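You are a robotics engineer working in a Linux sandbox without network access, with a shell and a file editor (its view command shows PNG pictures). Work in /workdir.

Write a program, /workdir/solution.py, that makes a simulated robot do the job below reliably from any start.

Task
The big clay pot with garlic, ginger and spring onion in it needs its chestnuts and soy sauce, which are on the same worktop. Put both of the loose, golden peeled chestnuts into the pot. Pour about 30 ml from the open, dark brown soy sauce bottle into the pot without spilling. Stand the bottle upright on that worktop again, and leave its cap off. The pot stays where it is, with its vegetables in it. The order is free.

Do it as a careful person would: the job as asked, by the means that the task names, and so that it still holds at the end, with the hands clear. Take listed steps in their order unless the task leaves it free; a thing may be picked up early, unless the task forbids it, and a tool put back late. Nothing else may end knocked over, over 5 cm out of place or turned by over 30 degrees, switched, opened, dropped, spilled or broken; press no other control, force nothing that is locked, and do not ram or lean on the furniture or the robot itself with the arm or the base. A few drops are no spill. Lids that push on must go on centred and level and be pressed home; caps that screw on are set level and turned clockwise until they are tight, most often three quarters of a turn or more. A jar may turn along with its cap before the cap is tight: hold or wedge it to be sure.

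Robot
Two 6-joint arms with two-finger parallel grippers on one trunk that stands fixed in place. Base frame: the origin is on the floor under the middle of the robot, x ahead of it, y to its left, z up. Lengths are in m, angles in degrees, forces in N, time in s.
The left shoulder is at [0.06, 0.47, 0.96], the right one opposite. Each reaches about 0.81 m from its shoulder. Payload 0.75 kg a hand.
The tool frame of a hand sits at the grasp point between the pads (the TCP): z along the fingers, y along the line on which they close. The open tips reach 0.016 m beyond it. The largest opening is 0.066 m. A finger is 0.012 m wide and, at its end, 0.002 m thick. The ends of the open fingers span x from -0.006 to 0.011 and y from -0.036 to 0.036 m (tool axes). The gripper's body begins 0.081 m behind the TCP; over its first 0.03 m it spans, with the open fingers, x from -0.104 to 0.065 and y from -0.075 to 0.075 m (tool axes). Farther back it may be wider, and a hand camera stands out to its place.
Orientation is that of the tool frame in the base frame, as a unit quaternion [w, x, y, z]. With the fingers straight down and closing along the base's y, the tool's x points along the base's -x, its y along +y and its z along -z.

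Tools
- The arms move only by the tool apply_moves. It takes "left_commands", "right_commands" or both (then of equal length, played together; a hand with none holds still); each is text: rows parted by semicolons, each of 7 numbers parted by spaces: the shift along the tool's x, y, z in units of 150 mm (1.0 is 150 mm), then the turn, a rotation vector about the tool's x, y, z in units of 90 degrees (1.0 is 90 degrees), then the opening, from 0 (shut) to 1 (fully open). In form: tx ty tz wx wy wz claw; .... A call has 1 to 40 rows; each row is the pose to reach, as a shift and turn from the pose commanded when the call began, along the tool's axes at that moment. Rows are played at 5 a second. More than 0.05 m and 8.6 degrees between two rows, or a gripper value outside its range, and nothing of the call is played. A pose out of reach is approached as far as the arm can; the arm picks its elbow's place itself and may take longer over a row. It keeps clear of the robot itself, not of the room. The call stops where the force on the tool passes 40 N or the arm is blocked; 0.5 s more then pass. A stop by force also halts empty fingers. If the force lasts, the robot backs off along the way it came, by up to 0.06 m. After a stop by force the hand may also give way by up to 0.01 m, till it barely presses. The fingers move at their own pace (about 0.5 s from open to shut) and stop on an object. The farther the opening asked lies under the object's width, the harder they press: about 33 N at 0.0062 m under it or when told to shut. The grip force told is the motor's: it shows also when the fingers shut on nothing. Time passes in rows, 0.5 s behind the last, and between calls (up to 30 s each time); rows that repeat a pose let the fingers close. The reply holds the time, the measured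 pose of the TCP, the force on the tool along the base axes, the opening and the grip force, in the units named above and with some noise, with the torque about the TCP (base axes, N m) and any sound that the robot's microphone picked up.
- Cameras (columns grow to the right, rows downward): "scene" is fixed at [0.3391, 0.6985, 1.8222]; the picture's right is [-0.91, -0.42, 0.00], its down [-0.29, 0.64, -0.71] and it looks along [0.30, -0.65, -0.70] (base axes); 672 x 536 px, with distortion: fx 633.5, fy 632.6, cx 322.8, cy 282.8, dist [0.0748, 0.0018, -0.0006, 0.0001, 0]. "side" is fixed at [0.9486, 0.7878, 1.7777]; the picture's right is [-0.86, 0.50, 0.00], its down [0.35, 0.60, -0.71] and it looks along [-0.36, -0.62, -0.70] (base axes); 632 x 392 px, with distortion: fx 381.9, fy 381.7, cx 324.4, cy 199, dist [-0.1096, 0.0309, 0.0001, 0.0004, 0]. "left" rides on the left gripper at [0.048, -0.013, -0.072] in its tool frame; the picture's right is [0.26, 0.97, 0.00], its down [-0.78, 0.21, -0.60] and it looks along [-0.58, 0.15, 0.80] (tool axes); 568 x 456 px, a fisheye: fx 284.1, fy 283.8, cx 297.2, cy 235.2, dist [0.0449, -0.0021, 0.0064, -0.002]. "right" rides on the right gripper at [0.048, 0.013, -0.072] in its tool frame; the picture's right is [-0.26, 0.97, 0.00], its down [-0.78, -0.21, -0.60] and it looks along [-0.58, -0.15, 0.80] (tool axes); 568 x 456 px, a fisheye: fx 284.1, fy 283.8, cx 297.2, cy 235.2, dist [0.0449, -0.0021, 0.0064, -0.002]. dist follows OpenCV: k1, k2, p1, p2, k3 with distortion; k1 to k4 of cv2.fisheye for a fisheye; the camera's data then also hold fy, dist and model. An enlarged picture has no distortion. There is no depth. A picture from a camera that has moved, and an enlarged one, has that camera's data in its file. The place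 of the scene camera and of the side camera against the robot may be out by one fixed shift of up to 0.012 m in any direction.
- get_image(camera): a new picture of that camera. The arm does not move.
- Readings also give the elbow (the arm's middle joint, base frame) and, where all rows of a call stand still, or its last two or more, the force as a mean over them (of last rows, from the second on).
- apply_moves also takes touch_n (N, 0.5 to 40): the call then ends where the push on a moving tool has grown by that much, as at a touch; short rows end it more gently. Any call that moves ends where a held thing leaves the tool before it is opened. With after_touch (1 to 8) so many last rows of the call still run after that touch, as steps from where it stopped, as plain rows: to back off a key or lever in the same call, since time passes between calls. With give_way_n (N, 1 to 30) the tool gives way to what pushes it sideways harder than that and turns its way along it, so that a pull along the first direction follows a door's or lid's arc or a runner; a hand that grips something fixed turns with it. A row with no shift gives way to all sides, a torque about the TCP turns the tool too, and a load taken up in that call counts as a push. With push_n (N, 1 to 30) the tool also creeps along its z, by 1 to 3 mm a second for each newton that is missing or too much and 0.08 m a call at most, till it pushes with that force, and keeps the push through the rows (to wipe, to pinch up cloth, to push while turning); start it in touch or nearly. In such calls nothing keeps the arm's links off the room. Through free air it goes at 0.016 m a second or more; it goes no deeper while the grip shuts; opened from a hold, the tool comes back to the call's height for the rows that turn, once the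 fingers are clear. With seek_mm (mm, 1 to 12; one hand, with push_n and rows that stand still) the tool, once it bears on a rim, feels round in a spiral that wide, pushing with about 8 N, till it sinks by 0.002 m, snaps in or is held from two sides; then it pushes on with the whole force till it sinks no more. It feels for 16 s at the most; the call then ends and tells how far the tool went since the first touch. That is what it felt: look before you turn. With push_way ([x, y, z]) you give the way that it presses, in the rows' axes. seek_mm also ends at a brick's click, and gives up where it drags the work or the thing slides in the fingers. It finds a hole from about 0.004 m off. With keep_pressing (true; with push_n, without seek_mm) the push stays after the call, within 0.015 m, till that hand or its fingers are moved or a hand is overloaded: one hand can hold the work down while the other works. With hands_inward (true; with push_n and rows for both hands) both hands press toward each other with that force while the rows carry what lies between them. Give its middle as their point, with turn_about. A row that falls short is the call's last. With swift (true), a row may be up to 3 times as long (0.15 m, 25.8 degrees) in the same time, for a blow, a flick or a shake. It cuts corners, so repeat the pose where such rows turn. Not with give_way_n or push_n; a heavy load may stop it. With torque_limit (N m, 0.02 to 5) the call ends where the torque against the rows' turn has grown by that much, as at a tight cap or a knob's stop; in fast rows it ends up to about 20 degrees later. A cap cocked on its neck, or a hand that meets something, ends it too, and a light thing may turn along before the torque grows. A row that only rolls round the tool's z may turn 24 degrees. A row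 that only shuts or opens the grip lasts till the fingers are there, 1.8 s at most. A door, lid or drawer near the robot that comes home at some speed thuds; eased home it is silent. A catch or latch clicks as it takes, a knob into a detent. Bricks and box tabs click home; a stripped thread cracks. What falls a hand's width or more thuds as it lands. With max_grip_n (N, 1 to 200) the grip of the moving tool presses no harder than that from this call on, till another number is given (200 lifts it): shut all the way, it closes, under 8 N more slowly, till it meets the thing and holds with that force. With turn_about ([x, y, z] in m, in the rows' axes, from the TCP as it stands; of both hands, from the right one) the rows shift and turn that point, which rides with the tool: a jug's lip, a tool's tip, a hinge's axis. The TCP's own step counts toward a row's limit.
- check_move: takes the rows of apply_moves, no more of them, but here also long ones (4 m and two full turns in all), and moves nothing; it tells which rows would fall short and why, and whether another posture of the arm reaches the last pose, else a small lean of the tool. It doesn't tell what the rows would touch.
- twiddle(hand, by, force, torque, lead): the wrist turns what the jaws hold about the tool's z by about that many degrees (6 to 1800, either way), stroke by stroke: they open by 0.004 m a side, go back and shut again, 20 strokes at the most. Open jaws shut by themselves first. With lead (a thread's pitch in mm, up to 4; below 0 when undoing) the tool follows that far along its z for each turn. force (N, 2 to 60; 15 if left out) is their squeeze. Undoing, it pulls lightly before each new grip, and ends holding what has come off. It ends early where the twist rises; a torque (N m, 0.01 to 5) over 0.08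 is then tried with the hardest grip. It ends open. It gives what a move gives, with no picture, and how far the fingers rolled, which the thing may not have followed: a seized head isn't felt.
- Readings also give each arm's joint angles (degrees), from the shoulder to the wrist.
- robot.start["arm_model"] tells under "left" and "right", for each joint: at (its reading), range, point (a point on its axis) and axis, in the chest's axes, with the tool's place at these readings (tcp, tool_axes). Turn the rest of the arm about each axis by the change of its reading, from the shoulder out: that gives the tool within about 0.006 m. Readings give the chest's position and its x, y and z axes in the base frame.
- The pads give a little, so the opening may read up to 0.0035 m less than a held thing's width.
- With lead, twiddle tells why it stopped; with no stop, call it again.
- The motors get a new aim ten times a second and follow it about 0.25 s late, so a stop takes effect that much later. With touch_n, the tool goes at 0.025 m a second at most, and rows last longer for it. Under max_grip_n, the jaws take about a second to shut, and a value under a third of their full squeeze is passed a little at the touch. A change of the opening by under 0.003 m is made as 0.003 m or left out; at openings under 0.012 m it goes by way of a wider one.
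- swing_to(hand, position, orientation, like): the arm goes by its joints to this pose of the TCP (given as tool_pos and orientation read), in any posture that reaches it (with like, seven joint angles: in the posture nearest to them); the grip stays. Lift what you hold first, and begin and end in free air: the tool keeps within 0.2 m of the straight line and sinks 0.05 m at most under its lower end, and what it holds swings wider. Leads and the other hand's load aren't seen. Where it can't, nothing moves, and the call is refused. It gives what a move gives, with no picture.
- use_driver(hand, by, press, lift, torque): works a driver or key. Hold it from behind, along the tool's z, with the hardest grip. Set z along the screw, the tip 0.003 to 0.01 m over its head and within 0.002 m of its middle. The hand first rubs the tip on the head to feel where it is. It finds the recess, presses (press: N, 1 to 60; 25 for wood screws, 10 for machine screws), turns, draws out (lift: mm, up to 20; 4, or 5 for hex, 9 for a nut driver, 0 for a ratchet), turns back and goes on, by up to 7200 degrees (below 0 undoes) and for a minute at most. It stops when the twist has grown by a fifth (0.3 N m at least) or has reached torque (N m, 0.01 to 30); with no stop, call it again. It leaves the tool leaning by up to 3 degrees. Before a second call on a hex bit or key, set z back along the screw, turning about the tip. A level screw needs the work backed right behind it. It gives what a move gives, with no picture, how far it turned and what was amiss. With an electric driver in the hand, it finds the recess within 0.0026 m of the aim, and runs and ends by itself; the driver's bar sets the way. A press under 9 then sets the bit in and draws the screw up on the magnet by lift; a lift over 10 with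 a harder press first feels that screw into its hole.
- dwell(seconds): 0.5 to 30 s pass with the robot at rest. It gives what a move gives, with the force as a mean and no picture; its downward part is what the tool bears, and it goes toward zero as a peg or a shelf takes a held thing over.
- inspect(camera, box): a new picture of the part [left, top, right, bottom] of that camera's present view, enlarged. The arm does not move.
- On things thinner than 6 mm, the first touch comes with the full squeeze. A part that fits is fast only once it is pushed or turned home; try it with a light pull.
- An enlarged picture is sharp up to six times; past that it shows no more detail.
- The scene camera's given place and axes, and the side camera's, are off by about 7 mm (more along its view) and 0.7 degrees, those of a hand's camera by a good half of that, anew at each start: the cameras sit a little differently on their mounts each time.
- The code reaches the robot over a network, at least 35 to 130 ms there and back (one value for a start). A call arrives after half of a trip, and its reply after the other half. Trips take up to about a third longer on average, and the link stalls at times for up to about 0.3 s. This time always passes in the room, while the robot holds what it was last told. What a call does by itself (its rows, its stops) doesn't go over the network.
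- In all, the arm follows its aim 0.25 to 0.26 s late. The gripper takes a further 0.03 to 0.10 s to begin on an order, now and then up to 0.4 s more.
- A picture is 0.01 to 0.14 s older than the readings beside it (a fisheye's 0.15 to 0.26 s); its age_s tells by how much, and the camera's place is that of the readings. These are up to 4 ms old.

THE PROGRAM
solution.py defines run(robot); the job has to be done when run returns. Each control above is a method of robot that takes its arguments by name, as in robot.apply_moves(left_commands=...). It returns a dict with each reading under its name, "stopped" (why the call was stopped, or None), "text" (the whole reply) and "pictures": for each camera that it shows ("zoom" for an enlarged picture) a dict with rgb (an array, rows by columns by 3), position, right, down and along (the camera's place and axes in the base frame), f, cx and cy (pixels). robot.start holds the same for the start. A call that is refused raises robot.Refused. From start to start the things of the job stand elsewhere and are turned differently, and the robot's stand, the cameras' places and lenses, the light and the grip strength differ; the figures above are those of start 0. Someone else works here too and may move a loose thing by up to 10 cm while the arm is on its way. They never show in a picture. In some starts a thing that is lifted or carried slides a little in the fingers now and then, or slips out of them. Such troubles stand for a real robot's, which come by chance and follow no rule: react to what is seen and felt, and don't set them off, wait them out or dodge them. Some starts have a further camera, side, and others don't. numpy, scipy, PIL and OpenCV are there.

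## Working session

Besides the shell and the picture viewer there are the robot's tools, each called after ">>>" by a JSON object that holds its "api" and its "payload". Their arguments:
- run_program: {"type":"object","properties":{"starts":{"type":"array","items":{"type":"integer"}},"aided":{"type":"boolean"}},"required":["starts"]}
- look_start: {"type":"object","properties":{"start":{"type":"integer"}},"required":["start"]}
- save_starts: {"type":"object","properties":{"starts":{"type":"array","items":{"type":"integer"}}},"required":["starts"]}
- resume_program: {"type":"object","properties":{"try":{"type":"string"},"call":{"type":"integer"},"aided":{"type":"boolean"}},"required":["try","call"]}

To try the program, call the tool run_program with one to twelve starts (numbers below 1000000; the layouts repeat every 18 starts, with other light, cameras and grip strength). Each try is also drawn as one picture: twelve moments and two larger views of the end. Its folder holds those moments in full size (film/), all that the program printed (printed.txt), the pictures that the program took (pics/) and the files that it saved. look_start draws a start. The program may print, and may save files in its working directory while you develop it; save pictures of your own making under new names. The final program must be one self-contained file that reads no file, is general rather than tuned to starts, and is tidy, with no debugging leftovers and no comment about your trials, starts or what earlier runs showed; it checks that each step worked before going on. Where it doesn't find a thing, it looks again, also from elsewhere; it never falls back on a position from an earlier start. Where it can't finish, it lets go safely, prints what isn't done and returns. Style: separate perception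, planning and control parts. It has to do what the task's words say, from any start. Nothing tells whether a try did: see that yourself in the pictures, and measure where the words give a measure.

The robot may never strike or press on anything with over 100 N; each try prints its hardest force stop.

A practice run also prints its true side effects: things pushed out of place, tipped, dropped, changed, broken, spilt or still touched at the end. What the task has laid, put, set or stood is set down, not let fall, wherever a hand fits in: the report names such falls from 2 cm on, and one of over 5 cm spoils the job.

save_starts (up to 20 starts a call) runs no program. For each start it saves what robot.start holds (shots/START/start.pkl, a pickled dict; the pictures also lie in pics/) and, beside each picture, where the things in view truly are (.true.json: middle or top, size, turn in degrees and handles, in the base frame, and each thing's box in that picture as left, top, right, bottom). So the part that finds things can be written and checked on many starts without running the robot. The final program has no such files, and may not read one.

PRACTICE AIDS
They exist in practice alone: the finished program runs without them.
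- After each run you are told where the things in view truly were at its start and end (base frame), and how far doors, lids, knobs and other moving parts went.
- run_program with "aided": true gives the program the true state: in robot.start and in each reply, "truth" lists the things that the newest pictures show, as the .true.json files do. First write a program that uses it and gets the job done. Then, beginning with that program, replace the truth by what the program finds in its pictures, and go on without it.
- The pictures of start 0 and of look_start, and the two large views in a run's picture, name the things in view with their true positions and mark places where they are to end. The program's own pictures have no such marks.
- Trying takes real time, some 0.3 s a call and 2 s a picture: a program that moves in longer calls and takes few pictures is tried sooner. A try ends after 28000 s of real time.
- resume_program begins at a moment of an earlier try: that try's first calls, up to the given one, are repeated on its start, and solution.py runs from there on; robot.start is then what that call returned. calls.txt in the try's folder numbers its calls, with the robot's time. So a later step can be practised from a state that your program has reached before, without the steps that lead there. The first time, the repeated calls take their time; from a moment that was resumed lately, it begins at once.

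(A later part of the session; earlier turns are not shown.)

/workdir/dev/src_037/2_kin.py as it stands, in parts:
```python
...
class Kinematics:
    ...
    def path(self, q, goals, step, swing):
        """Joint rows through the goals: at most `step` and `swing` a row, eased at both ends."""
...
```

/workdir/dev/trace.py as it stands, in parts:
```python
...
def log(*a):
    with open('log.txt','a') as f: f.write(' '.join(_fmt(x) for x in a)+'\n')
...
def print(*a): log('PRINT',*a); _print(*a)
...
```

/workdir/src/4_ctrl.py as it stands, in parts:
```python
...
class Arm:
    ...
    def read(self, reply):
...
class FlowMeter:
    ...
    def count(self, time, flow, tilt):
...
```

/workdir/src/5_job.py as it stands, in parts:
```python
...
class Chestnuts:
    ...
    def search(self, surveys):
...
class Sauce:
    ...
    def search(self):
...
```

```bash
cd /workdir && grep -n "== pour" -A200 runs/039_start5021/log.txt | cut -c1-230 | grep -v "level \|refind\|inspect" | head -120
```

```text
215:== pour right left wall 352
216- #107 t143.1 r n16 W1 Pose([ 0.6431 -0.1288  1.1419] y11 p17) err [  1.   1. -12.] [-1.1  1.2  0.3] F [-18. -17. -10.] w 0.0498 g27 q [ 38  30  59 -55  32   2] T54.24 
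217- #108 get_image right
219- #109 t145.7 r n9 W1 Pose([ 0.6599 -0.1154  1.0851] y11 p18) err [  1.   1. -11.] [-1.3  0.8 -0.2] F [-15. -12.  -5.] w 0.0498 g27 q [ 38  36  59 -61  29 -10] T73.47 
220- #110 get_image right
222- #111 get_image left
225- #112 get_image left
227- #114 t148.8 r n8 W5 Pose([ 0.6602 -0.1143  1.0852] y11 p18) err [  1.   2. -11.] [-1.1  0.4  0. ] F [-10. -10.  -2.] w 0.0498 g28 q [ 38  36  59 -61  29 -18] T80.66 
228-    seen 0.0 model 0.0 burst 0.0 max 0.00 n8 poured 0.0 veg z 
229- #123 t150.6 r n1 W8 Pose([ 0.6602 -0.1142  1.085 ] y11 p18) err [  1.   2. -11.] [-1.1  0.4 -0.4] F [-10.  -8.  -3.] w 0.0498 g28 q [ 38  36  59 -61  29 -19] T81.53 
230-    seen 0.0 model 0.0 burst 0.0 max 0.00 n8 poured 0.0 veg z 
231- #132 t152.4 r n1 W3 Pose([ 0.6604 -0.1141  1.0848] y11 p18) err [  2.   2. -11.] [-1.1  0.4  0.1] F [-10.  -8.  -3.] w 0.0498 g27 q [ 38  36  59 -61  29 -19] T81.53 
232-    seen 0.0 model 0.0 burst 0.0 max 0.00 n8 poured 0.0 veg z 
233- #141 t154.3 r n1 W8 Pose([ 0.6605 -0.114   1.0842] y11 p18) err [  2.   2. -12.] [-1.2  0.3 -0.4] F [-3. -3. -2.] w 0.0498 g27 q [ 38  36  59 -61  29 -20] T82.35 
234-    seen 0.0 model 0.0 burst 0.0 max 0.00 n8 poured 0.0 veg z 
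235- #150 t156.1 r n1 W6 Pose([ 0.6608 -0.1144  1.0844] y11 p18) err [  2.   2. -11.] [-1.1  0.4 -0.3] F [-3. -4. -1.] w 0.0498 g27 q [ 38  36  59 -62  29 -20] T82.79 
236-    seen 0.0 model 0.0 burst 0.0 max 0.00 n8 poured 0.0 veg z 
237- #159 t157.9 r n1 W6 Pose([ 0.6609 -0.1143  1.0841] y11 p18) err [  2.   2. -12.] [-1.1  0.3  0.1] F [ 4.  5. -0.] w 0.0498 g27 q [ 38  36  59 -62  29 -20] T82.88 
238-    seen 0.0 model 0.0 burst 0.0 max 0.00 n8 poured 0.0 veg z 
239- #168 t159.7 r n1 W11 Pose([ 0.6605 -0.1139  1.0827] y11 p18) err [  2.   2. -13.] [-1.3  0.3 -0.4] F [-6. -4. -3.] w 0.0498 g27 q [ 38  36  59 -61  29 -22] T83.76 
240-    seen 1.4 model 1.3 burst 1.8 max 3.69 n8 poured 0.0 veg z 
241- #177 t161.5 r n1 W14 Pose([ 0.6607 -0.1144  1.0828] y11 p18) err [  2.   2. -13.] [-1.3  0.4 -0.3] F [-8. -7. -3.] w 0.0498 g27 q [ 38  36  59 -62  29 -22] T84.10 
242-    seen 3.8 model 3.8 burst 4.2 max 3.02 n8 poured 0.0 veg z 
243- #186 t163.4 r n1 W31 Pose([ 0.6607 -0.1145  1.083 ] y11 p18) err [  2.   2. -13.] [-1.2  0.5  0.1] F [5. 4. 2.] w 0.0498 g27 q [ 38  36  59 -62  29 -22] T84.33 
244-    seen 6.3 model 6.2 burst 8.3 max 2.91 n8 poured 0.0 veg z 
245- #195 t165.2 r n1 W22 Pose([ 0.6608 -0.1145  1.0826] y11 p18) err [  2.   2. -13.] [-1.2  0.4  0.2] F [4. 4. 2.] w 0.0498 g27 q [ 38  36  59 -62  29 -22] T84.63 
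246-    seen 17.8 model 11.5 burst 15.9 max 8.65 n21 poured 0.0 veg z 
247- #217 t168.8 r n1 W40 Pose([ 0.6603 -0.1141  1.0804] y11 p18) err [  1.   2. -15.] [-1.6  0.3 -0.5] F [-9. -8. -6.] w 0.0498 g27 q [ 38  36  59 -61  29 -24] T85.58 
248-    seen 25.7 model 22.8 burst 26.0 max 7.11 n20 poured 0.0 veg z 
249- #238 t172.3 r n1 W149 Pose([ 0.6612 -0.1145  1.0815] y11 p18) err [  2.   2. -14.] [-1.3  0.4 -0.1] F [-3. -3. -2.] w 0.0498 g27 q [ 38  36  59 -62  29 -23] T85.83 
250-    seen 29.6 model 26.9 burst 30.2 max 3.34 n7 poured 0.0 veg z 
251- #246 t175.9 r n10 W59 Pose([ 0.6612 -0.1143  1.0809] y11 p18) err [  2.   2. -15.] [-1.2  0.9 -0.5] F [-2. -2. -2.] w 0.0498 g26 q [ 38  36  59 -62  29  -5] T68.71 
252-   TEXT heard: thud
253- #264 t222.7 r n0 Pose([ 0.6611 -0.1138  1.0782] y11 p18) err [0 0 0] rest wall 513 88 43T 47 5 11 4 4 4 9 4 4 4 8 4 4 4 4 7
254-== stand right (Body([ 0.541  -0.2244  0.9091] ax [0. 0.]), Pose([ 0.5481 -0.2209  0.9902] y27 p15), Pose([ 0.5493 -0.2206  0.9918] y27 p14), 0, 15) wall 2323
255- #265 t224.9 r n8 W4 Pose([ 0.6488 -0.1233  1.1075] y11 p20) err [  6.   8. -44.] [-2.6  2.9 -1.8] F [  1.   1. -12.] w 0.0495 g27 q [ 38  32  58 -52  32   4] T50.79 
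256- #266 t228.6 r n15 W3 Pose([ 0.5492 -0.2227  1.1724] y27 p28) err [  7.   6. -21.] [ 0.3  2.6 -0.5] F [17. 10.  4.] w 0.0495 g27 q [27  2 85  2 30 -1] T12.17 
257- #267 t230.0 r n4 W3 Pose([ 0.5471 -0.2243  1.1505] y27 p30) err [  6.   3. -21.] [ 0.5  2.6 -0.1] F [17.  7.  4.] w 0.0495 g27 q [27  2 89  1 28  0] T13.68 
258- #268 get_image right
260- #269 t232.9 r n10 W3 Pose([ 0.542  -0.2231  1.0645] y27 p14) err [ 1. -1. -0.] [0.3 0.8 0.1] F [ 4. -0.  4.] w 0.0495 g27 q [ 27   4 113   2 -14  -1] T1.75 
261- #270 get_image right
263- #271 t235.7 r n9 W3 Pose([ 0.547 -0.219  1.011] y27 p16) err [ 0.  1. -1.] [ 0.   0.5 -0.3] F [3. 0. 4.] w 0.0495 g27 q [ 27  11 116   0 -20   0] T0.44 
264- #272 t237.8 r n7 W4 Pose([ 0.5492 -0.2196  0.9901] y27 p15) err [ 1.  1. 11.] [ 0.2 -1.1 -0.1] F [ 0.  1. 10.] w 0.0495 g27 q [ 27  14 117   1 -26  -1] T1.64 
265- #273 t239.6 r n1 W38 Pose([ 0.5492 -0.2196  0.9901] y27 p15) err [ 1.  1. 11.] [ 0.3 -1.   0. ] F [1. 2. 2.] w 0.0655 g0 q [ 27  14 117   1 -26  -1] 
266- #274 t242.0 r n9 W58 Pose([ 0.4686 -0.2618  0.9839] y27 p17) err [ 3.  1. -9.] [ 0.4  1.6 -0.2] F [13.  5. -4.] w 0.0655 g0 q [ 27   0 136   1 -30   0] 
267- #275 t244.6 r n9 W69 Pose([ 0.454  -0.2697  1.0376] y27 p47) err [  0.  -1. -13.] [0.3 1.5 0.1] F [  0.   1. -10.] w 0.0655 g0 q [ 27  -8 114   0  30   0] 
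268-== gauge right Body([ 0.541  -0.2244  0.9091] ax [0. 0.]) wall 2725
269- #276 t247.1 r n9 W32 Pose([ 0.4828 -0.2535  1.179 ] y27 p68) err [-0.  1. -0.] [-0.   0.  -0.2] F [-17.  -7. -16.] w 0.0655 g0 q [27 14 52  0 93  0] 
270- #277 get_image right
275- #279 t249.1 r n1 W4 Pose([ 0.4891 -0.2478  1.1525] y26 p69) err [ 3.  0. -4.] [0.6 1.  0.3] F [13.  6. 11.] w 0.0655 g0 q [28 14 56  1 90  1] 
276- #280 get_image right
281-PRINT about 27 ml of sauce poured
282-== park wall 2855
283- #282 t253.8 l n13 W3 Pose([0.292  0.2012 1.2063] y-40 p89) err [-2.  4. -3.] [ 0.8 -1.   0.2] F [-12.  14. -20.] w 0.0658 g0 q [-49   7  52   1 121 -48] 
284- #283 t256.9 r n12 W3 Pose([ 0.3053 -0.4674  1.1574] y168 p89) err [ 5.  2. -1.] [-0.1  0.2 -0.1] F [11.  2.  8.] w 0.0655 g0 q [  0 -18  90   1 110   1] 
285-PRINT Done.
```

```bash
cd /workdir && ls -t dev | head -60 | tr '\n' ' '; echo; ls runs | sed 's/_start.*//' | uniq -c | tr '\n' ';'; echo; ls runs/039_start5025; cat runs/039_start5025/printed.txt; for f in dev/hop*.py; do echo "#### $f"; head -40 $f; done | head -220
```

```text
t68.py hop8.py trace.py src_037 src_034 hop7.py v.png t67.py t66.py hop6.py sing2.py sing.py src_031 t65.py t64.pkl t64.py helds.pkl t63.py t62.py t61.py v2.png t60.py blobs.pkl t59.py t58.py t57.py t56.py table.py hop5.py t55.py t54.py t53.py t52.py solution_030.py t51.npy t51.py src_029 Q.pkl t50.py t49.py t47.py t48.py drops t46.py t45.py t44.py nopour.py t43.py fakemove.py src_027 t42.py t41.py t34.py feats.pkl pours t40.py solution_026.py s.py t39.py t37.py 
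      1 002;      2 003;      1 004;      1 005;      1 006;      1 007;      2 008;      6 009;      1 010;      9 011;      1 012;      1 013;      4 014;      8 015;      2 016;      4 017;      4 018;      4 019;      4 020;      4 021;      8 022;      4 023;      4 024;      4 025;      8 026;     12 027;     12 028;      6 029;     12 030;     12 031;     12 032;      2 033;      1 034;     12 035;      4 036;     12 037;      4 038;     12 039;
calls.txt
film
film.png
flow.pkl
log.txt
pics
printed.txt
solution.py
about 34 ml of sauce poured
Done.
#### dev/hop.py

import pickle
SPOTS={0:(0.035,-0.02),1:(0.08,0.0),2:(0.04,0.045)}
def _plan(kin, held, pot, tilt, height):
    ahead = heading(kin.azimuth(pot.foot))
    rolled = [Pose(None, tool_axes(bearing(ahead) - kin.inward * 30, 18, -kin.inward * roll)) for roll in np.arange(0, 125, 0.5)]
    level, wanted = (min(rolled, key=lambda pose: abs(tilt_of(pose, held) - angle)) for angle in (85, tilt))
    mouth = level.R @ (held.foot + held.axis * BOTTLE_HEIGHT)
    short,side=SPOTS[_S['v']]
    spot=pot.foot-ahead*short+np.cross(UP,ahead)*side
    return Pose(at_height(spot - mouth, pot.foot[2] + height), wanted.R)
plan_pour=_plan
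plan_stream_view=lambda kin,pot: plan_pot_view(kin,pot,.2)
def _pour(self, arm, watcher):
    R=arm.robot._r; _S['v']=VARIANT(R); log('VARIANT',_S['v']); rec=dict(v=_S['v'],rows=[])
    brim = tilt_keeping(self.filled)
    arm.settle(plan_pour(arm.kin, self.held, arm.pot, 55, 0.22), 0.02, 1)
    goal = plan_pour(arm.kin, self.held, arm.pot, brim - 10, 0.18)
    arm.settle(goal, 0.006, 3, step=0.01); self.check_held(arm); wide=watcher.look(); box=ring(watcher.pot,.13,.05,np.arange(0,360,10),wide.position)[0]; watcher.enlarge(wide,box)
    log('mouth',arm.pose.to_base(self.held.foot+self.held.axis*BOTTLE_HEIGHT)-arm.pot.foot)
    def note(r,what):
        [log('SOUND',r.get('t'),l) for l in r['text'].split('\n') if 'thud' in l or 'sound' in l or 'heard' in l]; rec['rows'].append((r.get('t'),what,[(t['name'],t['centre'],t.get('tilt')) for t in r.get('truth',[]) if t['name'][:3] in('gar','gin','spr','cla','soy')]))
    def wait(n):
        for _ in range(n): note(R.dwell(seconds=.5),'w')
    tilt=self.tip(arm,brim-tilt_of(arm.pose,self.held),rows=8); note(arm.reply,'tip')
    while tilt<brim+3.4:
        tilt=self.tip(arm,.5); note(arm.reply,'tip %.1f'%(tilt-brim)); wait(3)
    wait(3); self.tip(arm,-8); note(arm.reply,'back'); wait(30); watcher.enlarge(wide,box)
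    pickle.dump(rec,open('hop.pkl','wb'))
    raise KeyboardInterrupt
Sauce.pour=_pour
Sauce.stand=lambda *a:None
Chestnuts.do=lambda s:[]
_run2=run
def run(robot):
    try: _run2(robot)
    except KeyboardInterrupt: pass
VARIANT=lambda R:1
#### dev/hop2.py

import pickle
plan_stream_view=lambda kin,pot: plan_pot_view(kin,pot,.2)
def _pour(self, arm, watcher):
    R=arm.robot._r; rec=dict(v=0,rows=[],filled=self.filled); _S['rec']=rec
    brim = tilt_keeping(self.filled)
    arm.settle(plan_pour(arm.kin, self.held, arm.pot, 55, 0.22), 0.02, 1)
    goal = plan_pour(arm.kin, self.held, arm.pot, brim - 10, 0.18)
    arm.settle(goal, 0.006, 3, step=0.01); self.check_held(arm); wide=watcher.look(); box=ring(watcher.pot,.13,.05,np.arange(0,360,10),wide.position)[0]; watcher.enlarge(wide,box)
    def note(r,what):
        [log('SOUND',r.get('t'),l) for l in r['text'].split('\n') if 'heard' in l]
        rec['rows'].append((r.get('t'),what,[(t['name'],t['centre'],t.get('tilt')) for t in r.get('truth',[]) if t['name'][:3] in('gar','gin','spr','cla','soy')]))
    def wait(n):
        for _ in range(n): note(R.dwell(seconds=.5),'w')
    tilt=self.tip(arm,brim+1-tilt_of(arm.pose,self.held),rows=10); note(arm.reply,'tip %.2f'%(tilt-brim)); wait(2)
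    while tilt<brim+3.9:
        before=tilt; tilt=self.tip(arm,.3); note(arm.reply,'tip %.2f'%(tilt-brim)); wait(1 if tilt-before<.1 else 4 if tilt<brim+2 else 10)
    self.tip(arm,-8); note(arm.reply,'back'); wait(10); watcher.enlarge(wide,box)
    self.poured=30
    pickle.dump(rec,open('hop.pkl','wb'))
Sauce.pour=_pour
Chestnuts.do=lambda s:[]
DOSE_SLACK=29
Worktop.park=lambda s:None
#### dev/hop3.py

import pickle
plan_stream_view=lambda kin,pot: plan_pot_view(kin,pot,.2)
def _pour(self, arm, watcher):
    R=arm.robot._r; rec=dict(v=0,rows=[],filled=self.filled); _S['rec']=rec
    brim = tilt_keeping(self.filled)
    arm.settle(plan_pour(arm.kin, self.held, arm.pot, 55, 0.22), 0.02, 1)
    goal = plan_pour(arm.kin, self.held, arm.pot, brim - 10, 0.18)
    arm.settle(goal, 0.006, 3, step=0.01); self.check_held(arm); wide=watcher.look(); box=ring(watcher.pot,.13,.05,np.arange(0,360,10),wide.position)[0]; watcher.enlarge(wide,box)
    def note(r,what):
        [log('SOUND',r.get('t'),l) for l in r['text'].split('\n') if 'heard' in l]
        rec['rows'].append((r.get('t'),what,[(t['name'],t['centre'],t.get('tilt')) for t in r.get('truth',[]) if t['name'][:3] in('gar','gin','spr','cla','soy')]))
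    def wait(n):
        for _ in range(n): note(R.check_move(right_commands='0 0 0 0 0 0 0'),'w')
    tilt=self.tip(arm,brim+1-tilt_of(arm.pose,self.held),rows=10); note(arm.reply,'tip %.2f'%(tilt-brim))
    while tilt<brim+3.2:
        before=tilt; tilt=self.tip(arm,.5); note(arm.reply,'tip %.2f'%(tilt-brim)); wait(25)
    wait(25); self.tip(arm,-8); note(arm.reply,'back'); wait(220); note(R.dwell(seconds=.5),'end'); watcher.enlarge(wide,box)
    pickle.dump(rec,open('hop.pkl','wb'))
    raise KeyboardInterrupt
Sauce.pour=_pour
Sauce.stand=lambda *a:None
Chestnuts.do=lambda s:[]
_run2=run
def run(robot):
    try: _run2(robot)
    except KeyboardInterrupt: pass
#### dev/hop4.py

import pickle
plan_stream_view=lambda kin,pot: plan_pot_view(kin,pot,.2)
def _pour(self, arm, watcher):
    R=arm.robot._r; rec=dict(v=0,rows=[],filled=self.filled); _S['rec']=rec
    brim = tilt_keeping(self.filled)
    arm.settle(plan_pour(arm.kin, self.held, arm.pot, 55, 0.22), 0.02, 1)
    goal = plan_pour(arm.kin, self.held, arm.pot, brim - 10, 0.18)
    arm.settle(goal, 0.006, 3, step=0.01); self.check_held(arm); wide=watcher.look(); box=ring(watcher.pot,.13,.05,np.arange(0,360,10),wide.position)[0]; watcher.enlarge(wide,box)
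    def note(r,what):
        [log('SOUND',r.get('t'),l) for l in r['text'].split('\n') if 'heard' in l]
        rec['rows'].append((r.get('t'),what,[(t['name'],t['centre'],t.get('tilt')) for t in r.get('truth',[]) if t['name'][:3] in('gar','gin','spr','cla','soy')]))
    def wait(n):
        for _ in range(n): note(R.dwell(seconds=.5),'w')
    tilt=self.tip(arm,brim+.5-tilt_of(arm.pose,self.held),rows=10); note(arm.reply,'tip %.2f'%(tilt-brim))
    tilt=self.tip(arm,brim+3.6-tilt,rows=2); note(arm.reply,'tip %.2f'%(tilt-brim)); wait(3)
    self.tip(arm,-8); note(arm.reply,'back'); wait(22); watcher.enlarge(wide,box)
    self.poured=30
    pickle.dump(rec,open('hop.pkl','wb'))
Sauce.pour=_pour
Chestnuts.do=lambda s:[]
DOSE_SLACK=29
Worktop.park=lambda s:None
#### dev/hop5.py


# ---- experiment: what makes the vegetables hop ----
import os as _os
_plan_pour0=plan_pour
def plan_pour(kin, held, pot, tilt, height, leeway=0.065):
    v=_S['V']; ahead=heading(kin.azimuth(pot.foot))
    if tilt>60: height+=v.get('dz',0)
    pose=_plan_pour0(kin, held, pot, tilt, height, leeway)
    if 'short' in v and tilt>60:
        pose=_plan_pour0(kin, held, Body(pot.foot-ahead*(v['short']-.035)+np.cross(UP,ahead)*v.get('left',0),UP), tilt, height, leeway)
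    return pose
def _dose(self, arm, meter, steepest):
    v=_S['V']; R=arm.robot; rec=_S['rec']=dict(v=v,rows=[],cam=_S['cam'],pot=tuple(_S['pot']))
    rec['mouth']=arm.pose.to_base(self.held.foot+self.held.axis*BOTTLE_HEIGHT)-arm.pot.foot
    def note(r,V):
        _S['quiet']=True; z=R.inspect(camera=_S['cam'],box=_S['box']); _S['quiet']=False
        rec['rows'].append(dict(t=r['t'],V=V,n=_S['n'],thud=r['text'].count('thud'),things=[(t['name'],t['centre']) for t in z.get('truth',[]) if t['name'][:3] in('gar','gin','spr')]))
        return r['t']
    note(arm.reply,0)
    for _ in range(40):
        tilt=tilt_of(arm.pose,self.held); meter.watch(arm.reply['t'],tilt,6)
        if meter.running: break
        self.tip(arm,.5)
    brim,V,t=meter.brims[meter.brim],meter.drained[meter.brim],meter.times[-1]
    for _ in range(150):
        flow=(14.5*(tilt-brim)-V)/3
        if V+flow*.55>v['ml']: break
        old=tilt
        if flow<v['steady']: self.tip(arm,v['step']); r=arm.reply; tilt=tilt_of(arm.pose,self.held)
        else: r=R.dwell(seconds=.5)
        dt=r['t']-t; V+=max(14.5*((tilt+old)/2-brim)-V,0)*(1-np.exp(-dt/3)); t=note(r,V)
    self.tip(arm,-8); note(arm.reply,V); rec['back']=len(rec['rows'])
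    for k in range(14): note(R.dwell(seconds=.5 if k<10 else 1.5),V)
    meter.amount=30; _pk.dump(rec,open('hop5.pkl','wb'))
Sauce.dose=_dose
DOSE_SLACK=25
_park=Worktop.park
def _park2(self):
    rec=_S.get('rec')
#### dev/hop6.py


# ---- experiment: does the bottle's speed make the vegetables hop ----
import random as _rnd
def _dose(self, arm, meter, steepest):
    R=arm.robot; rec=_S['rec']=dict(rows=[],cam=_S['cam'],pot=tuple(_S['pot']))
    def note(r,what,w0):
        wall=_time.time()-w0
        _S['quiet']=True; z=R.inspect(camera=_S['cam'],box=_S['box']); _S['quiet']=False
        rec['rows'].append(dict(t=r['t'],what=what,wall=wall,n=_S['n'],thud=r['text'].count('thud'),things=[(t['name'],t['centre']) for t in z.get('truth',[]) if t['name'][:3] in('gar','gin','spr')]))
        _pk.dump(rec,open('hop6.pkl','wb'))
    for _ in range(40):
        tilt=tilt_of(arm.pose,self.held); meter.watch(arm.reply['t'],tilt,6)
        if meter.running: break
        self.tip(arm,.5)
    brim,V,t=meter.brims[meter.brim],meter.drained[meter.brim],meter.times[-1]
    for _ in range(150):
        flow=(14.5*(tilt-brim)-V)/3
        if V+flow*.55>29: break
        old=tilt
        if flow<1.9: self.tip(arm,.5); r=arm.reply; tilt=tilt_of(arm.pose,self.held)
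        else: r=R.dwell(seconds=.5)
        dt=r['t']-t; V+=max(14.5*((tilt+old)/2-brim)-V,0)*(1-np.exp(-dt/3)); t=r['t']
    note(r,'poured',_time.time())
    w=_time.time(); self.tip(arm,-8,rows=4); note(arm.reply,'back',w)
    w=_time.time(); arm.move(plan_pour(arm.kin,self.held,arm.pot,55,.26,.09),step=.009,swing=2.0); note(arm.reply,'raise',w)
    rnd=_rnd.Random(int(self.filled*1000) if self.filled else 1); rolled=0; shifted=0
    kinds=['N','R1','R2','R4','T4','T8','T15']
    seq=rnd.sample(kinds,7)+rnd.sample(kinds,7)
    for k in seq:
        w=_time.time()
        if k=='N': arm.play([arm.q]*8)
        elif k[0]=='R':
            a=float(k[1:])*8*(-1 if rolled>-20 else 1); a=min(a,12-rolled); rolled+=a; self.tip(arm,a,rows=8)
        else:
            d=float(k[1:])*.008*(1 if shifted<.06 else -1); shifted+=d
            goal=arm.aim.shifted(np.array([0,-arm.kin.inward*d,0])); q=arm.kin.joints(goal,arm.q)
            arm.play(list(np.linspace(arm.q,q,9)[1:]))
        note(arm.reply,k,w)
    raise KeyboardInterrupt
#### dev/hop7.py


# ---- experiment: when is the liquid at rest, as told by the time that a call takes ----
def _dose(self, arm, meter, steepest):
    R=arm.robot; out=[]
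    def timed(what,f):
        w=_time.time(); t=_S['last']['t']; f(); dt=_S['last']['t']-t
        out.append('%s@%.0f:%.0f'%(what,tilt_of(arm.pose,self.held),(_time.time()-w)/max(dt,.1))); return (_time.time()-w)/max(dt,.1)
    def rest(n):
        for _ in range(n):
            if timed('d',lambda:R.dwell(seconds=.5))<2.5: break
    def flush(): print(' '.join(out)); out.clear()
    def run_a_little(ml):
        meter.times,meter.flows,meter.moves,meter.seen=[],[],0,0.0
        for _ in range(40):
            tilt=tilt_of(arm.pose,self.held); meter.watch(arm.reply['t'],tilt,ml)
            if meter.seen>ml: return tilt
            timed('t',lambda:self.tip(arm,.5))
    v=_S['V']; rest(4); flush()
    top=run_a_little(3); flush()
    if v==0:
```

```bash
cd /workdir && cat src/3_plan.py && sed -n 1,108p src/0_geom.py
```

```text
PAD = 0.0025                               # tool x of the pads' middle
NUT_IN_HAND = np.array([PAD, 0.0, 0.011])
NUT_HANDED = np.array([PAD, 0.0, 0.006])   # from another hand it is taken a little deeper
LENS = np.array([0.048, 0.0, -0.072])
GRIP_HEIGHT = 0.078                        # where the bottle is held, over its foot
POT_SECTION = [(0, 9), (75, 9), (87, 15), (110, 35), (125, 60), (135, 85), (145, 98), (156, 98),
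               (155, 85), (142, 45), (115, 10), (95, 0), (0, 0)]     # radius, height in mm
HANDLE_SECTION = [(150, 80), (178, 84), (178, 110), (150, 105)]


def distance_map(*sections):
    """Signed distance from a round thing, by height (rows) and radius (columns) in mm."""
    solid = np.zeros((500, 800), np.uint8)
    for section in sections:
        cv2.fillPoly(solid, [np.array(section, np.int32)], 1)
    return (cv2.distanceTransform(1 - solid, cv2.DIST_L2, 5)
            - cv2.distanceTransform(solid, cv2.DIST_L2, 5)) / 1000


BOWL, BOWL_WITH_HANDLES = distance_map(POT_SECTION), distance_map(POT_SECTION, HANDLE_SECTION)


def gap_to_pot(points, pot, shape=BOWL_WITH_HANDLES):
    offset = (points - pot.foot) * 1000
    return shape[np.clip(offset[:, 2], 0, 499).astype(int),
                 np.clip(np.hypot(offset[:, 0], offset[:, 1]), 0, 799).astype(int)].min()


def finger_points(opening):
    """Points on the outside of the fingers (tool frame)."""
    sections = ((0.016, -0.003, 0.008, 0.002), (0.0, -0.006, 0.012, 0.007),
                (-0.024, -0.01, 0.018, 0.015), (-0.055, -0.02, 0.03, 0.024))
    return np.array([[x, sign * (opening / 2 + thick), z] for z, low, high, thick in sections
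                     for x in (low, high) for sign in (-1, 1)])


def palm_points(side):
    """Points on the outside of a gripper's rail, camera, bracket and wrist (tool frame)."""
    lens = 0.013 if side == "right" else -0.013
    boxes = (((-0.02, 0.025), (-0.075, -0.04, 0, 0.04, 0.075), (-0.078, -0.1)),
             ((0.045, 0.066), (lens - 0.016, lens + 0.016), (-0.07, -0.097)),
             ((-0.06, -0.11), (-0.03, 0.03), (-0.085, -0.13)),
             ((-0.033, 0, 0.033), (-0.033, 0, 0.033), (-0.12, -0.14, -0.16, -0.18, -0.2)))
    return np.array([[x, y, z] for xs, ys, zs in boxes for x in xs for y in ys for z in zs])


def hand_points(side, opening):
    return np.vstack([finger_points(opening), palm_points(side)])


def survey_pose(kin, inward):
    """High over an arm's own side of the worktop, `inward` degrees toward the other arm."""
    return kin.in_plane(kin.shoulder + heading(kin.inward * inward) * 0.4 + UP * 0.31, 60)


def raised(kin, p, z):
    """A pose at height z over p, or nearer the shoulder where p is too far out for that."""
    reach = min(np.linalg.norm((p - kin.shoulder)[:2]), 0.66)
    return kin.steepest(at_height(kin.shoulder + heading(kin.azimuth(p)) * reach, z), 65)


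def plan_nut_grasp(kin, nut, opening, others, pot, steepest):
    """Tool axes that take a chestnut from above, clear of the pot and the other one."""
    best, best_merit = None, -np.inf
    for swivel in range(-75, 76, 15):
        for pitch in range(steepest, 34, -5):
            axes = tool_axes(kin.azimuth(nut) + swivel, pitch)
            way = [pose_with(NUT_IN_HAND, nut, axes).backed(d) for d in (0, 0.03, 0.06, 0.1)]
            stretch = max(kin.extension(pose) for pose in way)
            if stretch > kin.STRETCH:
                continue
            points = np.vstack([pose.to_base(hand_points(kin.side, opening)) for pose in way])
            gap = min([gap_to_pot(points, pot) - 0.008]
                      + [np.linalg.norm(points - other, axis=1).min() - 0.019 for other in others])
            merit = (min(gap, 0.014) + 2 * min(gap, 0) - 2 * max(stretch - kin.EASY - 0.005, 0)
                     + 0.0002 * pitch - 0.00004 * abs(swivel))
            if gap > -0.006 and merit > best_merit:
                best, best_merit = axes, merit
    return best


def plan_pot_view(kin, pot, back):
    return kin.steepest(pot.foot - heading(kin.azimuth(pot.foot)) * back + UP * 0.28, 47)


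def plan_nut_release(kin, pot, taken):
    """The pose that sets a chestnut on the pot's floor, away from `taken`, and its clearance."""
    ahead = heading(kin.azimuth(pot.foot))
    best, best_merit = None, -np.inf
    for along in np.arange(-0.04, 0.021, 0.01):
        for aside in (-0.026, 0.026):
            spot = ahead * along + np.cross(UP, ahead) * aside
            if any(np.linalg.norm(spot - other) < 0.044 for other in taken):
                continue
            for height in np.arange(0.033, 0.06, 0.004):
                place = pot.foot + spot + UP * height
                axes = kin.steepest(place - ahead * 0.007 + UP * 0.007, 65, kin.FAR).R
                pose = pose_with(NUT_IN_HAND, place, axes)
                gap = gap_to_pot(pose.to_base(palm_points(kin.side)), pot, BOWL)
                merit = 2 * min(gap, 0.009) + 0.2 * gap - height
                if merit > best_merit:
                    best, best_merit = (pose, spot, gap), merit
    return best


def plan_way_in(kin, pot, goal):
    """Two poses on the way to a goal in the pot: over the rim, and just short of the goal."""
    back = -heading(kin.azimuth(goal.p))
    return (kin.steepest(at_height(goal.p + back * 0.04, pot.foot[2] + 0.15), 60, kin.FAR),
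            kin.steepest(goal.p + UP * 0.04 + back * 0.01, 65, kin.FAR))


def plan_hand_over(giver, taker, pot):
    """Poses in which two hands meet crosswise over the pot, tips toward each other."""
    place = np.array([pot.foot[0] - 0.085, pot.foot[1] / 2, pot.foot[2] + 0.3])
    pairs = [(pose_with(NUT_IN_HAND, place, tool_axes(giver.inward * yaw, 5, giver.inward * 90)),
              pose_with(NUT_HANDED, place, tool_axes(taker.inward * (144 - yaw), 5)))
             for yaw in range(64, 81, 2)]
    return min(pairs, key=lambda pair: max(giver.extension(pair[0]), taker.extension(pair[1])))


def plan_bottle_search(kin, pot, tile):
    """Middles of the tiles of worktop on an arm's side of the pot that the arm can reach."""
    feet = [pot.foot + [x, -kin.inward * y, 0] for x in np.arange(-0.14, 0.3, tile)
            for y in np.arange(0, 0.6, tile)]
    return [foot for foot in feet if np.linalg.norm(foot - pot.foot) > RIM_RADIUS
            and np.linalg.norm(foot - kin.shoulder) < 0.8]


def bottle_pose(kin, bottle, swivel, pitch, back=-0.005, height=GRIP_HEIGHT):
    """A pose that faces a standing bottle, `back` before its axis and `height` over its foot."""
    yaw = kin.azimuth(bottle.foot) + swivel
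    return pose_with([PAD, 0, 0], bottle.foot + UP * height - heading(yaw) * back,
                     tool_axes(yaw, pitch))


def plan_bottle_grasp(kin, bottle, pot):
    """Swivel and pitch of a grasp from the side that keeps the hand clear of the pot."""
    best, best_merit = None, -np.inf
    for swivel in (0, 15, 25, 35, 45):
        for pitch in (15, 22, 30):
            way = [bottle_pose(kin, bottle, kin.inward * swivel, pitch, back)
                   for back in np.arange(-0.005, 0.09, 0.015)]
            gap = gap_to_pot(np.vstack([pose.to_base(hand_points(kin.side, FULL_OPENING))
                                        for pose in way]), pot)
            merit = min(gap, 0.008) - 0.00015 * (swivel + 2 * pitch) - 0.003 * bool(swivel)
            if kin.extension(way[0]) < kin.FAR and gap > -0.002 and merit > best_merit:
                best, best_merit = (kin.inward * swivel, pitch), merit
    return best


def plan_level_view(kin, bottle, height):
    """As steeply over the bottle as may be, with its foot still in the hand camera's view."""
    ahead = heading(kin.azimuth(bottle.foot))
    for back in np.arange(0.065, 0.2, 0.005):
        pose = kin.steepest(bottle.foot - ahead * back + UP * height, 68)
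        x, _, z = pose.to_tool(bottle.foot - ahead * 0.027) - LENS
        if np.degrees(np.arctan2(x, z)) < 9:
            break
    return pose


def plan_carry(kin, grip):
    """High enough over the pose of the grip for the bottle's foot to clear the pot."""
    yaw = bearing(grip.R[:, 2])
    for back in np.arange(0, 0.1, 0.01):
        pose = Pose(grip.p + UP * 0.16 - heading(yaw) * back, tool_axes(yaw, 30))
        if kin.extension(pose) < 0.56:
            break
    return pose


def plan_stand(kin, held, grip):
    """The pose that stands the bottle upright where it was, however it now sits in the hand."""
    axes = turn_between(grip.pose.R @ held.axis, UP) @ grip.pose.R
    return pose_with(held.foot, grip.bottle.foot, axes)


def tilt_of(pose, held):
    return angle_between(pose.R @ held.axis, UP)


def plan_pour(kin, held, pot, tilt, height, leeway=0.065):
    """The pose that tilts the held bottle over the pot by a roll, with the hand at `height`.

    To keep the elbow bent, the mouth may stay short of the pot's middle by `leeway`, and
    the hand may lie flatter, which takes a little more height.
    """
    ahead = heading(kin.azimuth(pot.foot))
    yaw = bearing(ahead) - kin.inward * 30
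    for pitch, extra in ((18, 0), (14, 0.003), (10, 0.007), (6, 0.012)):
        rolled = [Pose(None, tool_axes(yaw, pitch, -kin.inward * roll))
                  for roll in np.arange(0, 125, 0.5)]
        level, wanted = (min(rolled, key=lambda pose: abs(tilt_of(pose, held) - angle))
                         for angle in (85, tilt))
        mouth = level.R @ (held.foot + held.axis * BOTTLE_HEIGHT)
        for short in np.arange(0.035, leeway + 0.001, 0.005):
            spot = pot.foot - ahead * short - at_height(level.R @ held.axis, 0) * 0.02
            pose = Pose(at_height(spot - mouth, pot.foot[2] + height + extra), wanted.R)
            if kin.extension(pose) < 0.555:
                return pose
    return pose


def plan_stream_view(kin, pot):
    return kin.in_plane(pot.foot - heading(kin.azimuth(pot.foot)) * 0.27 + UP * 0.215, 31)


def volume_kept(tilt):
    """How much sauce a bottle keeps when it stays at this tilt."""
    step, lean = 0.001, np.radians(min(tilt, 89.9))
    heights = np.arange(0.0015, BOTTLE_HEIGHT, step)
    radii = np.interp(heights, BOTTLE_WALL[:, 1], BOTTLE_WALL[:, 0]) - 0.0011
    depth = (BOTTLE_HEIGHT - heights) / np.tan(lean) - radii[-1]
    wet = np.arccos(np.clip(-depth / radii, -1, 1))
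    return 1e6 * step * (radii ** 2 * (wet - np.sin(wet) * np.cos(wet))).sum()


def tilt_keeping(volume):
    tilts = np.arange(89.9, 55, -0.5)
    return np.interp(volume, [volume_kept(tilt) for tilt in tilts], tilts)


def volume_at(level):
    return 1e6 * np.pi * SAUCE_RADIUS ** 2 * (level - 0.001)


"""Puts the two chestnuts into the clay pot and pours about 30 ml of soy sauce after them.

Lengths are in m, angles in degrees and volumes in ml.  The parts are geometry,
perception (pictures to places), planning (places to poses), control (poses to
moves) and the job, which ties them together and checks every step.
"""
import re
import warnings
from collections import namedtuple

import cv2
import numpy as np
from scipy.optimize import least_squares
from scipy.spatial.transform import Rotation

# ======================================================================================
# Sizes of the things, and geometry
# ======================================================================================

UP = np.array([0.0, 0.0, 1.0])
WORKTOP = 0.91
FULL_OPENING = 0.066

RIM_RADIUS, RIM_HEIGHT = 0.145, 0.095      # where the pot's pale inside meets its dark lip
NUT_HEIGHT = 0.011                         # of a chestnut's middle over what it lies on
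BOTTLE_HEIGHT = 0.188
BOTTLE_WALL = np.array([[0.027, 0.005], [0.0269, 0.109], [0.0256, 0.116],
                        [0.0128, 0.1527], [0.0129, 0.186]])          # radius, height
LABEL_EDGES = (0.0293, 0.0873, 0.0984)
SAUCE_RADIUS = 0.0259


class Trouble(Exception):
    """A step did not work."""


def require(condition, complaint):
    if not condition:
        raise Trouble(complaint)


def unit(v):
    return v / np.linalg.norm(v, axis=-1, keepdims=True)


def turn(rotation_vector):
    return Rotation.from_rotvec(rotation_vector).as_matrix()


def turn_between(a, b):
    """The least rotation that takes direction a to direction b."""
    normal = np.cross(a, b)
    size = np.linalg.norm(normal) + 1e-12
    return turn(normal / size * np.arctan2(size, a @ b))


def angle_between(a, b):
    return np.degrees(np.arccos(np.clip(unit(a) @ unit(b), -1, 1)))


def across(axis, toward=(0.8, 0.6, 0.0)):
    """Two directions at right angles to an axis, the first as near to `toward` as may be."""
    first = unit(toward - (axis @ toward) * axis)
    return first, np.cross(axis, first)


def heading(yaw):
    return np.array([np.cos(np.radians(yaw)), np.sin(np.radians(yaw)), 0.0])


def bearing(v):
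    return np.degrees(np.arctan2(v[1], v[0]))


def at_height(p, z):
    return np.array([p[0], p[1], z])


def tool_axes(yaw, pitch, roll=0.0):
    """Axes of a tool that points toward `yaw`, `pitch` below level, camera underneath."""
    level = np.array([[0.0, 0.0, 1.0], [0.0, 1.0, 0.0], [-1.0, 0.0, 0.0]])
    return Rotation.from_euler("ZYX", [yaw, pitch, roll], degrees=True).as_matrix() @ level


class Pose(namedtuple("Pose", "p R")):
    """Place and axes of a tool."""

    def to_base(self, points):
        return self.p + np.asarray(points) @ self.R.T

    def to_tool(self, points):
        return (np.asarray(points) - self.p) @ self.R

    def shifted(self, shift):
        return Pose(self.p + shift, self.R)

    def backed(self, distance):
        return self.shifted(-distance * self.R[:, 2])


def pose_with(point, place, axes):
    """The pose with these axes that brings a point of the tool frame to a place."""
    return Pose(place - axes @ point, axes)


Body = namedtuple("Body", "foot axis")     # a round thing: middle of its foot, and its axis
```

```bash
cd /workdir && head -5 runs/039_start5025/calls.txt; tail -3 runs/039_start5025/calls.txt; ls runs/039_start5025/film; cat > dev/t70.py <<'E'
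import glob,re,os,sys
for d in sorted(glob.glob('runs/0[23]*')):
    f=d+'/log.txt'
    if not os.path.exists(f): continue
    L=open(f).read().split('\n')
    ip=[i for i,l in enumerate(L) if l.startswith('== pour')]
    if not ip: continue
    t=0;ev=[];end=None;start=None;fin=None
    pend=0
    for l in L[ip[0]:]:
        m=re.match(r' #\d+ t([\d.]+)',l)
        if m:
            t=float(m[1])
            if pend: ev.append('T%d@%.0f(%s)'%(pend,t-(end or t),st)); pend=0
        if l.startswith('=='): st=l.split()[1]
        if 'burst' in l:
            end=t
            m=re.search(r'burst ([\d.]+)',l); fin=float(m[1])
            if start is None and fin>2: start=t
        if 'thud' in l and 'TEXT' in l: pend=l.count('thud')
    about=[l for l in L if 'PRINT about' in l]
    print(d[5:], 'pourlen %.0f'%((end or 0)-(start or 0)), 'meter',fin, about[-1][12:15] if about else '', ' '.join(ev))
E
python3 dev/t70.py
```

```text
1 4.5 s apply_moves
2 4.6 s get_image
3 6.0 s apply_moves
4 6.0 s get_image
5 9.1 s apply_moves
398 241.2 s inspect
399 246.2 s apply_moves
400 249.5 s apply_moves
00_0s.png
01_20s.png
02_39s.png
03_58s.png
04_75s.png
05_94s.png
06_112s.png
07_134s.png
08_156s.png
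09_184s.png
10_220s.png
11_250s.png
025_start1001 pourlen 9 meter 30.1 29  
025_start1002 pourlen 14 meter 30.6 38  
025_start1003 pourlen 10 meter 20.7 40  
025_start1004 pourlen 15 meter 30.2 31  
026_start1005 pourlen 16 meter 30.6 30  
026_start1006 pourlen 14 meter 31.0 29  
026_start1007 pourlen 13 meter 30.1 28  
026_start1008 pourlen 10 meter 30.0 30  
026_start1009 pourlen 109 meter 8.8 34  
026_start1010 pourlen 12 meter 30.9 27  
026_start1011 pourlen 14 meter 31.9 31  
026_start1022 pourlen 9 meter 30.1 27  
027_start2000 pourlen 0 meter None 30  
027_start2001 pourlen 0 meter None 30  
027_start2002 pourlen 0 meter None 30  
027_start2003 pourlen 0 meter None 29  
027_start2004 pourlen 0 meter None 30  
027_start2005 pourlen 0 meter None 30  
027_start2006 pourlen 0 meter None 30  
027_start2007 pourlen 0 meter None 30  
027_start2008 pourlen 0 meter None 30  
027_start2009 pourlen 0 meter None 30  
027_start2010 pourlen 0 meter None 30  
027_start2011 pourlen 0 meter None 30  
028_start2012 pourlen 0 meter None 30  
028_start2013 pourlen 0 meter None 30  
028_start2014 pourlen 0 meter None 30  
028_start2015 pourlen 0 meter None 30  
028_start2016 pourlen 0 meter None 30  
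028_start2017 pourlen 0 meter None 30  
028_start2018 pourlen 0 meter None 30  
028_start2019 pourlen 0 meter None 30  
028_start2020 pourlen 0 meter None 30  
028_start2021 pourlen 0 meter None 31  
028_start2022 pourlen 0 meter None 30  
029_start2024 pourlen 14 meter 30.6 35  T1@1(pour)
029_start2035 pourlen 13 meter 30.0 25  
029_start2037 pourlen 12 meter 30.1 35  
029_start2042 pourlen 11 meter 31.4 31  
029_start2055 pourlen 14 meter 30.1 32  T1@7(stand) T1@21(stand)
029_start2073 pourlen 12 meter 30.1 32  
031_start4000 pourlen 3 meter 7.9 34  
031_start4001 pourlen 3 meter 8.8 31  
031_start4002 pourlen 3 meter 7.9 33  
031_start4003 pourlen 4 meter 8.4 26  
031_start4005 pourlen 2 meter 9.1 34  T1@53(stand)
031_start4006 pourlen 2 meter 6.9 24  
031_start4007 pourlen 2 meter 9.0 29  
031_start4008 pourlen 4 meter 8.8 26  
031_start4018 pourlen 4 meter 6.5 32  
031_start4019 pourlen 2 meter 12.8 24  
031_start4020 pourlen 3 meter 8.9 38  
031_start4021 pourlen 3 meter 13.1 28  
032_start4021 pourlen 12 meter 30.1 28  
032_start4039 pourlen 87 meter 9.0 33  
032_start4040 pourlen 10 meter 31.9 32  T1@1(pour) T1@4(stand)
032_start4041 pourlen 9 meter 30.1 26  
032_start4042 pourlen 15 meter 30.3 30  
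032_start4043 pourlen 78 meter 9.9 30  T3@4(stand) T1@7(stand)
032_start4044 pourlen 11 meter 30.1 31  T2@5(stand)
032_start4045 pourlen 9 meter 30.1 28  
032_start4046 pourlen 11 meter 30.7 27  T1@5(stand)
032_start4047 pourlen 13 meter 31.4 27  
032_start4048 pourlen 13 meter 31.9 34  T1@11(stand)
032_start4049 pourlen 11 meter 30.0 25  T1@8(stand)
035_start4105 pourlen 2 meter 13.3  
035_start4107 pourlen 2 meter 14.4  
035_start4108 pourlen 4 meter 9.9  
035_start4109 pourlen 3 meter 13.6  
035_start4110 pourlen 5 meter 10.6  
035_start4111 pourlen 2 meter 8.7  
035_start4112 pourlen 3 meter 14.8  T1@16(pour)
035_start4113 pourlen 2 meter 14.9  
035_start4114 pourlen 4 meter 8.7  
035_start4115 pourlen 2 meter 12.7  T1@13(pour)
035_start4116 pourlen 4 meter 10.6  
035_start4120 pourlen 3 meter 11.3  
036_start4108 pourlen 1 meter 8.7  
036_start4115 pourlen 1 meter 4.8  
037_start5004 pourlen 10 meter 30.0 26  
037_start5005 pourlen 125 meter 6.4 32  T1@46(stand)
037_start5006 pourlen 11 meter 30.8 28  
037_start5007 pourlen 10 meter 30.1 32  
037_start5008 pourlen 11 meter 30.2 31  T1@31(pour)
037_start5009 pourlen 9 meter 30.1 29  T1@50(stand)
037_start5010 pourlen 12 meter 30.0 29  
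037_start5011 pourlen 8 meter 30.1 28  
037_start5012 pourlen 8 meter 30.3 31  
037_start5013 pourlen 8 meter 30.1 30  
037_start5014 pourlen 10 meter 30.2 27  
037_start5015 pourlen 14 meter 30.2 29  
038_start4105 pourlen 4 meter 10.2  
038_start4108 pourlen 4 meter 11.4  
038_start4113 pourlen 2 meter 9.2  
038_start4116 pourlen 3 meter 11.5  
039_start5016 pourlen 12 meter 30.0 29  T1@50(pour)
039_start5017 pourlen 12 meter 31.8 32  
039_start5018 pourlen 13 meter 33.7 32  
039_start5019 pourlen 11 meter 30.6 27  
039_start5020 pourlen 12 meter 30.2 30  
039_start5021 pourlen 11 meter 30.2 27  T1@50(pour)
039_start5022 pourlen 14 meter 30.0 31  
039_start5023 pourlen 12 meter 30.1 30  
039_start5024 pourlen 11 meter 30.2 30  
039_start5025 pourlen 13 meter 30.3 34  T2@49(pour)
039_start5026 pourlen 11 meter 30.6 27  
039_start5027 pourlen 10 meter 30.1 27  
```

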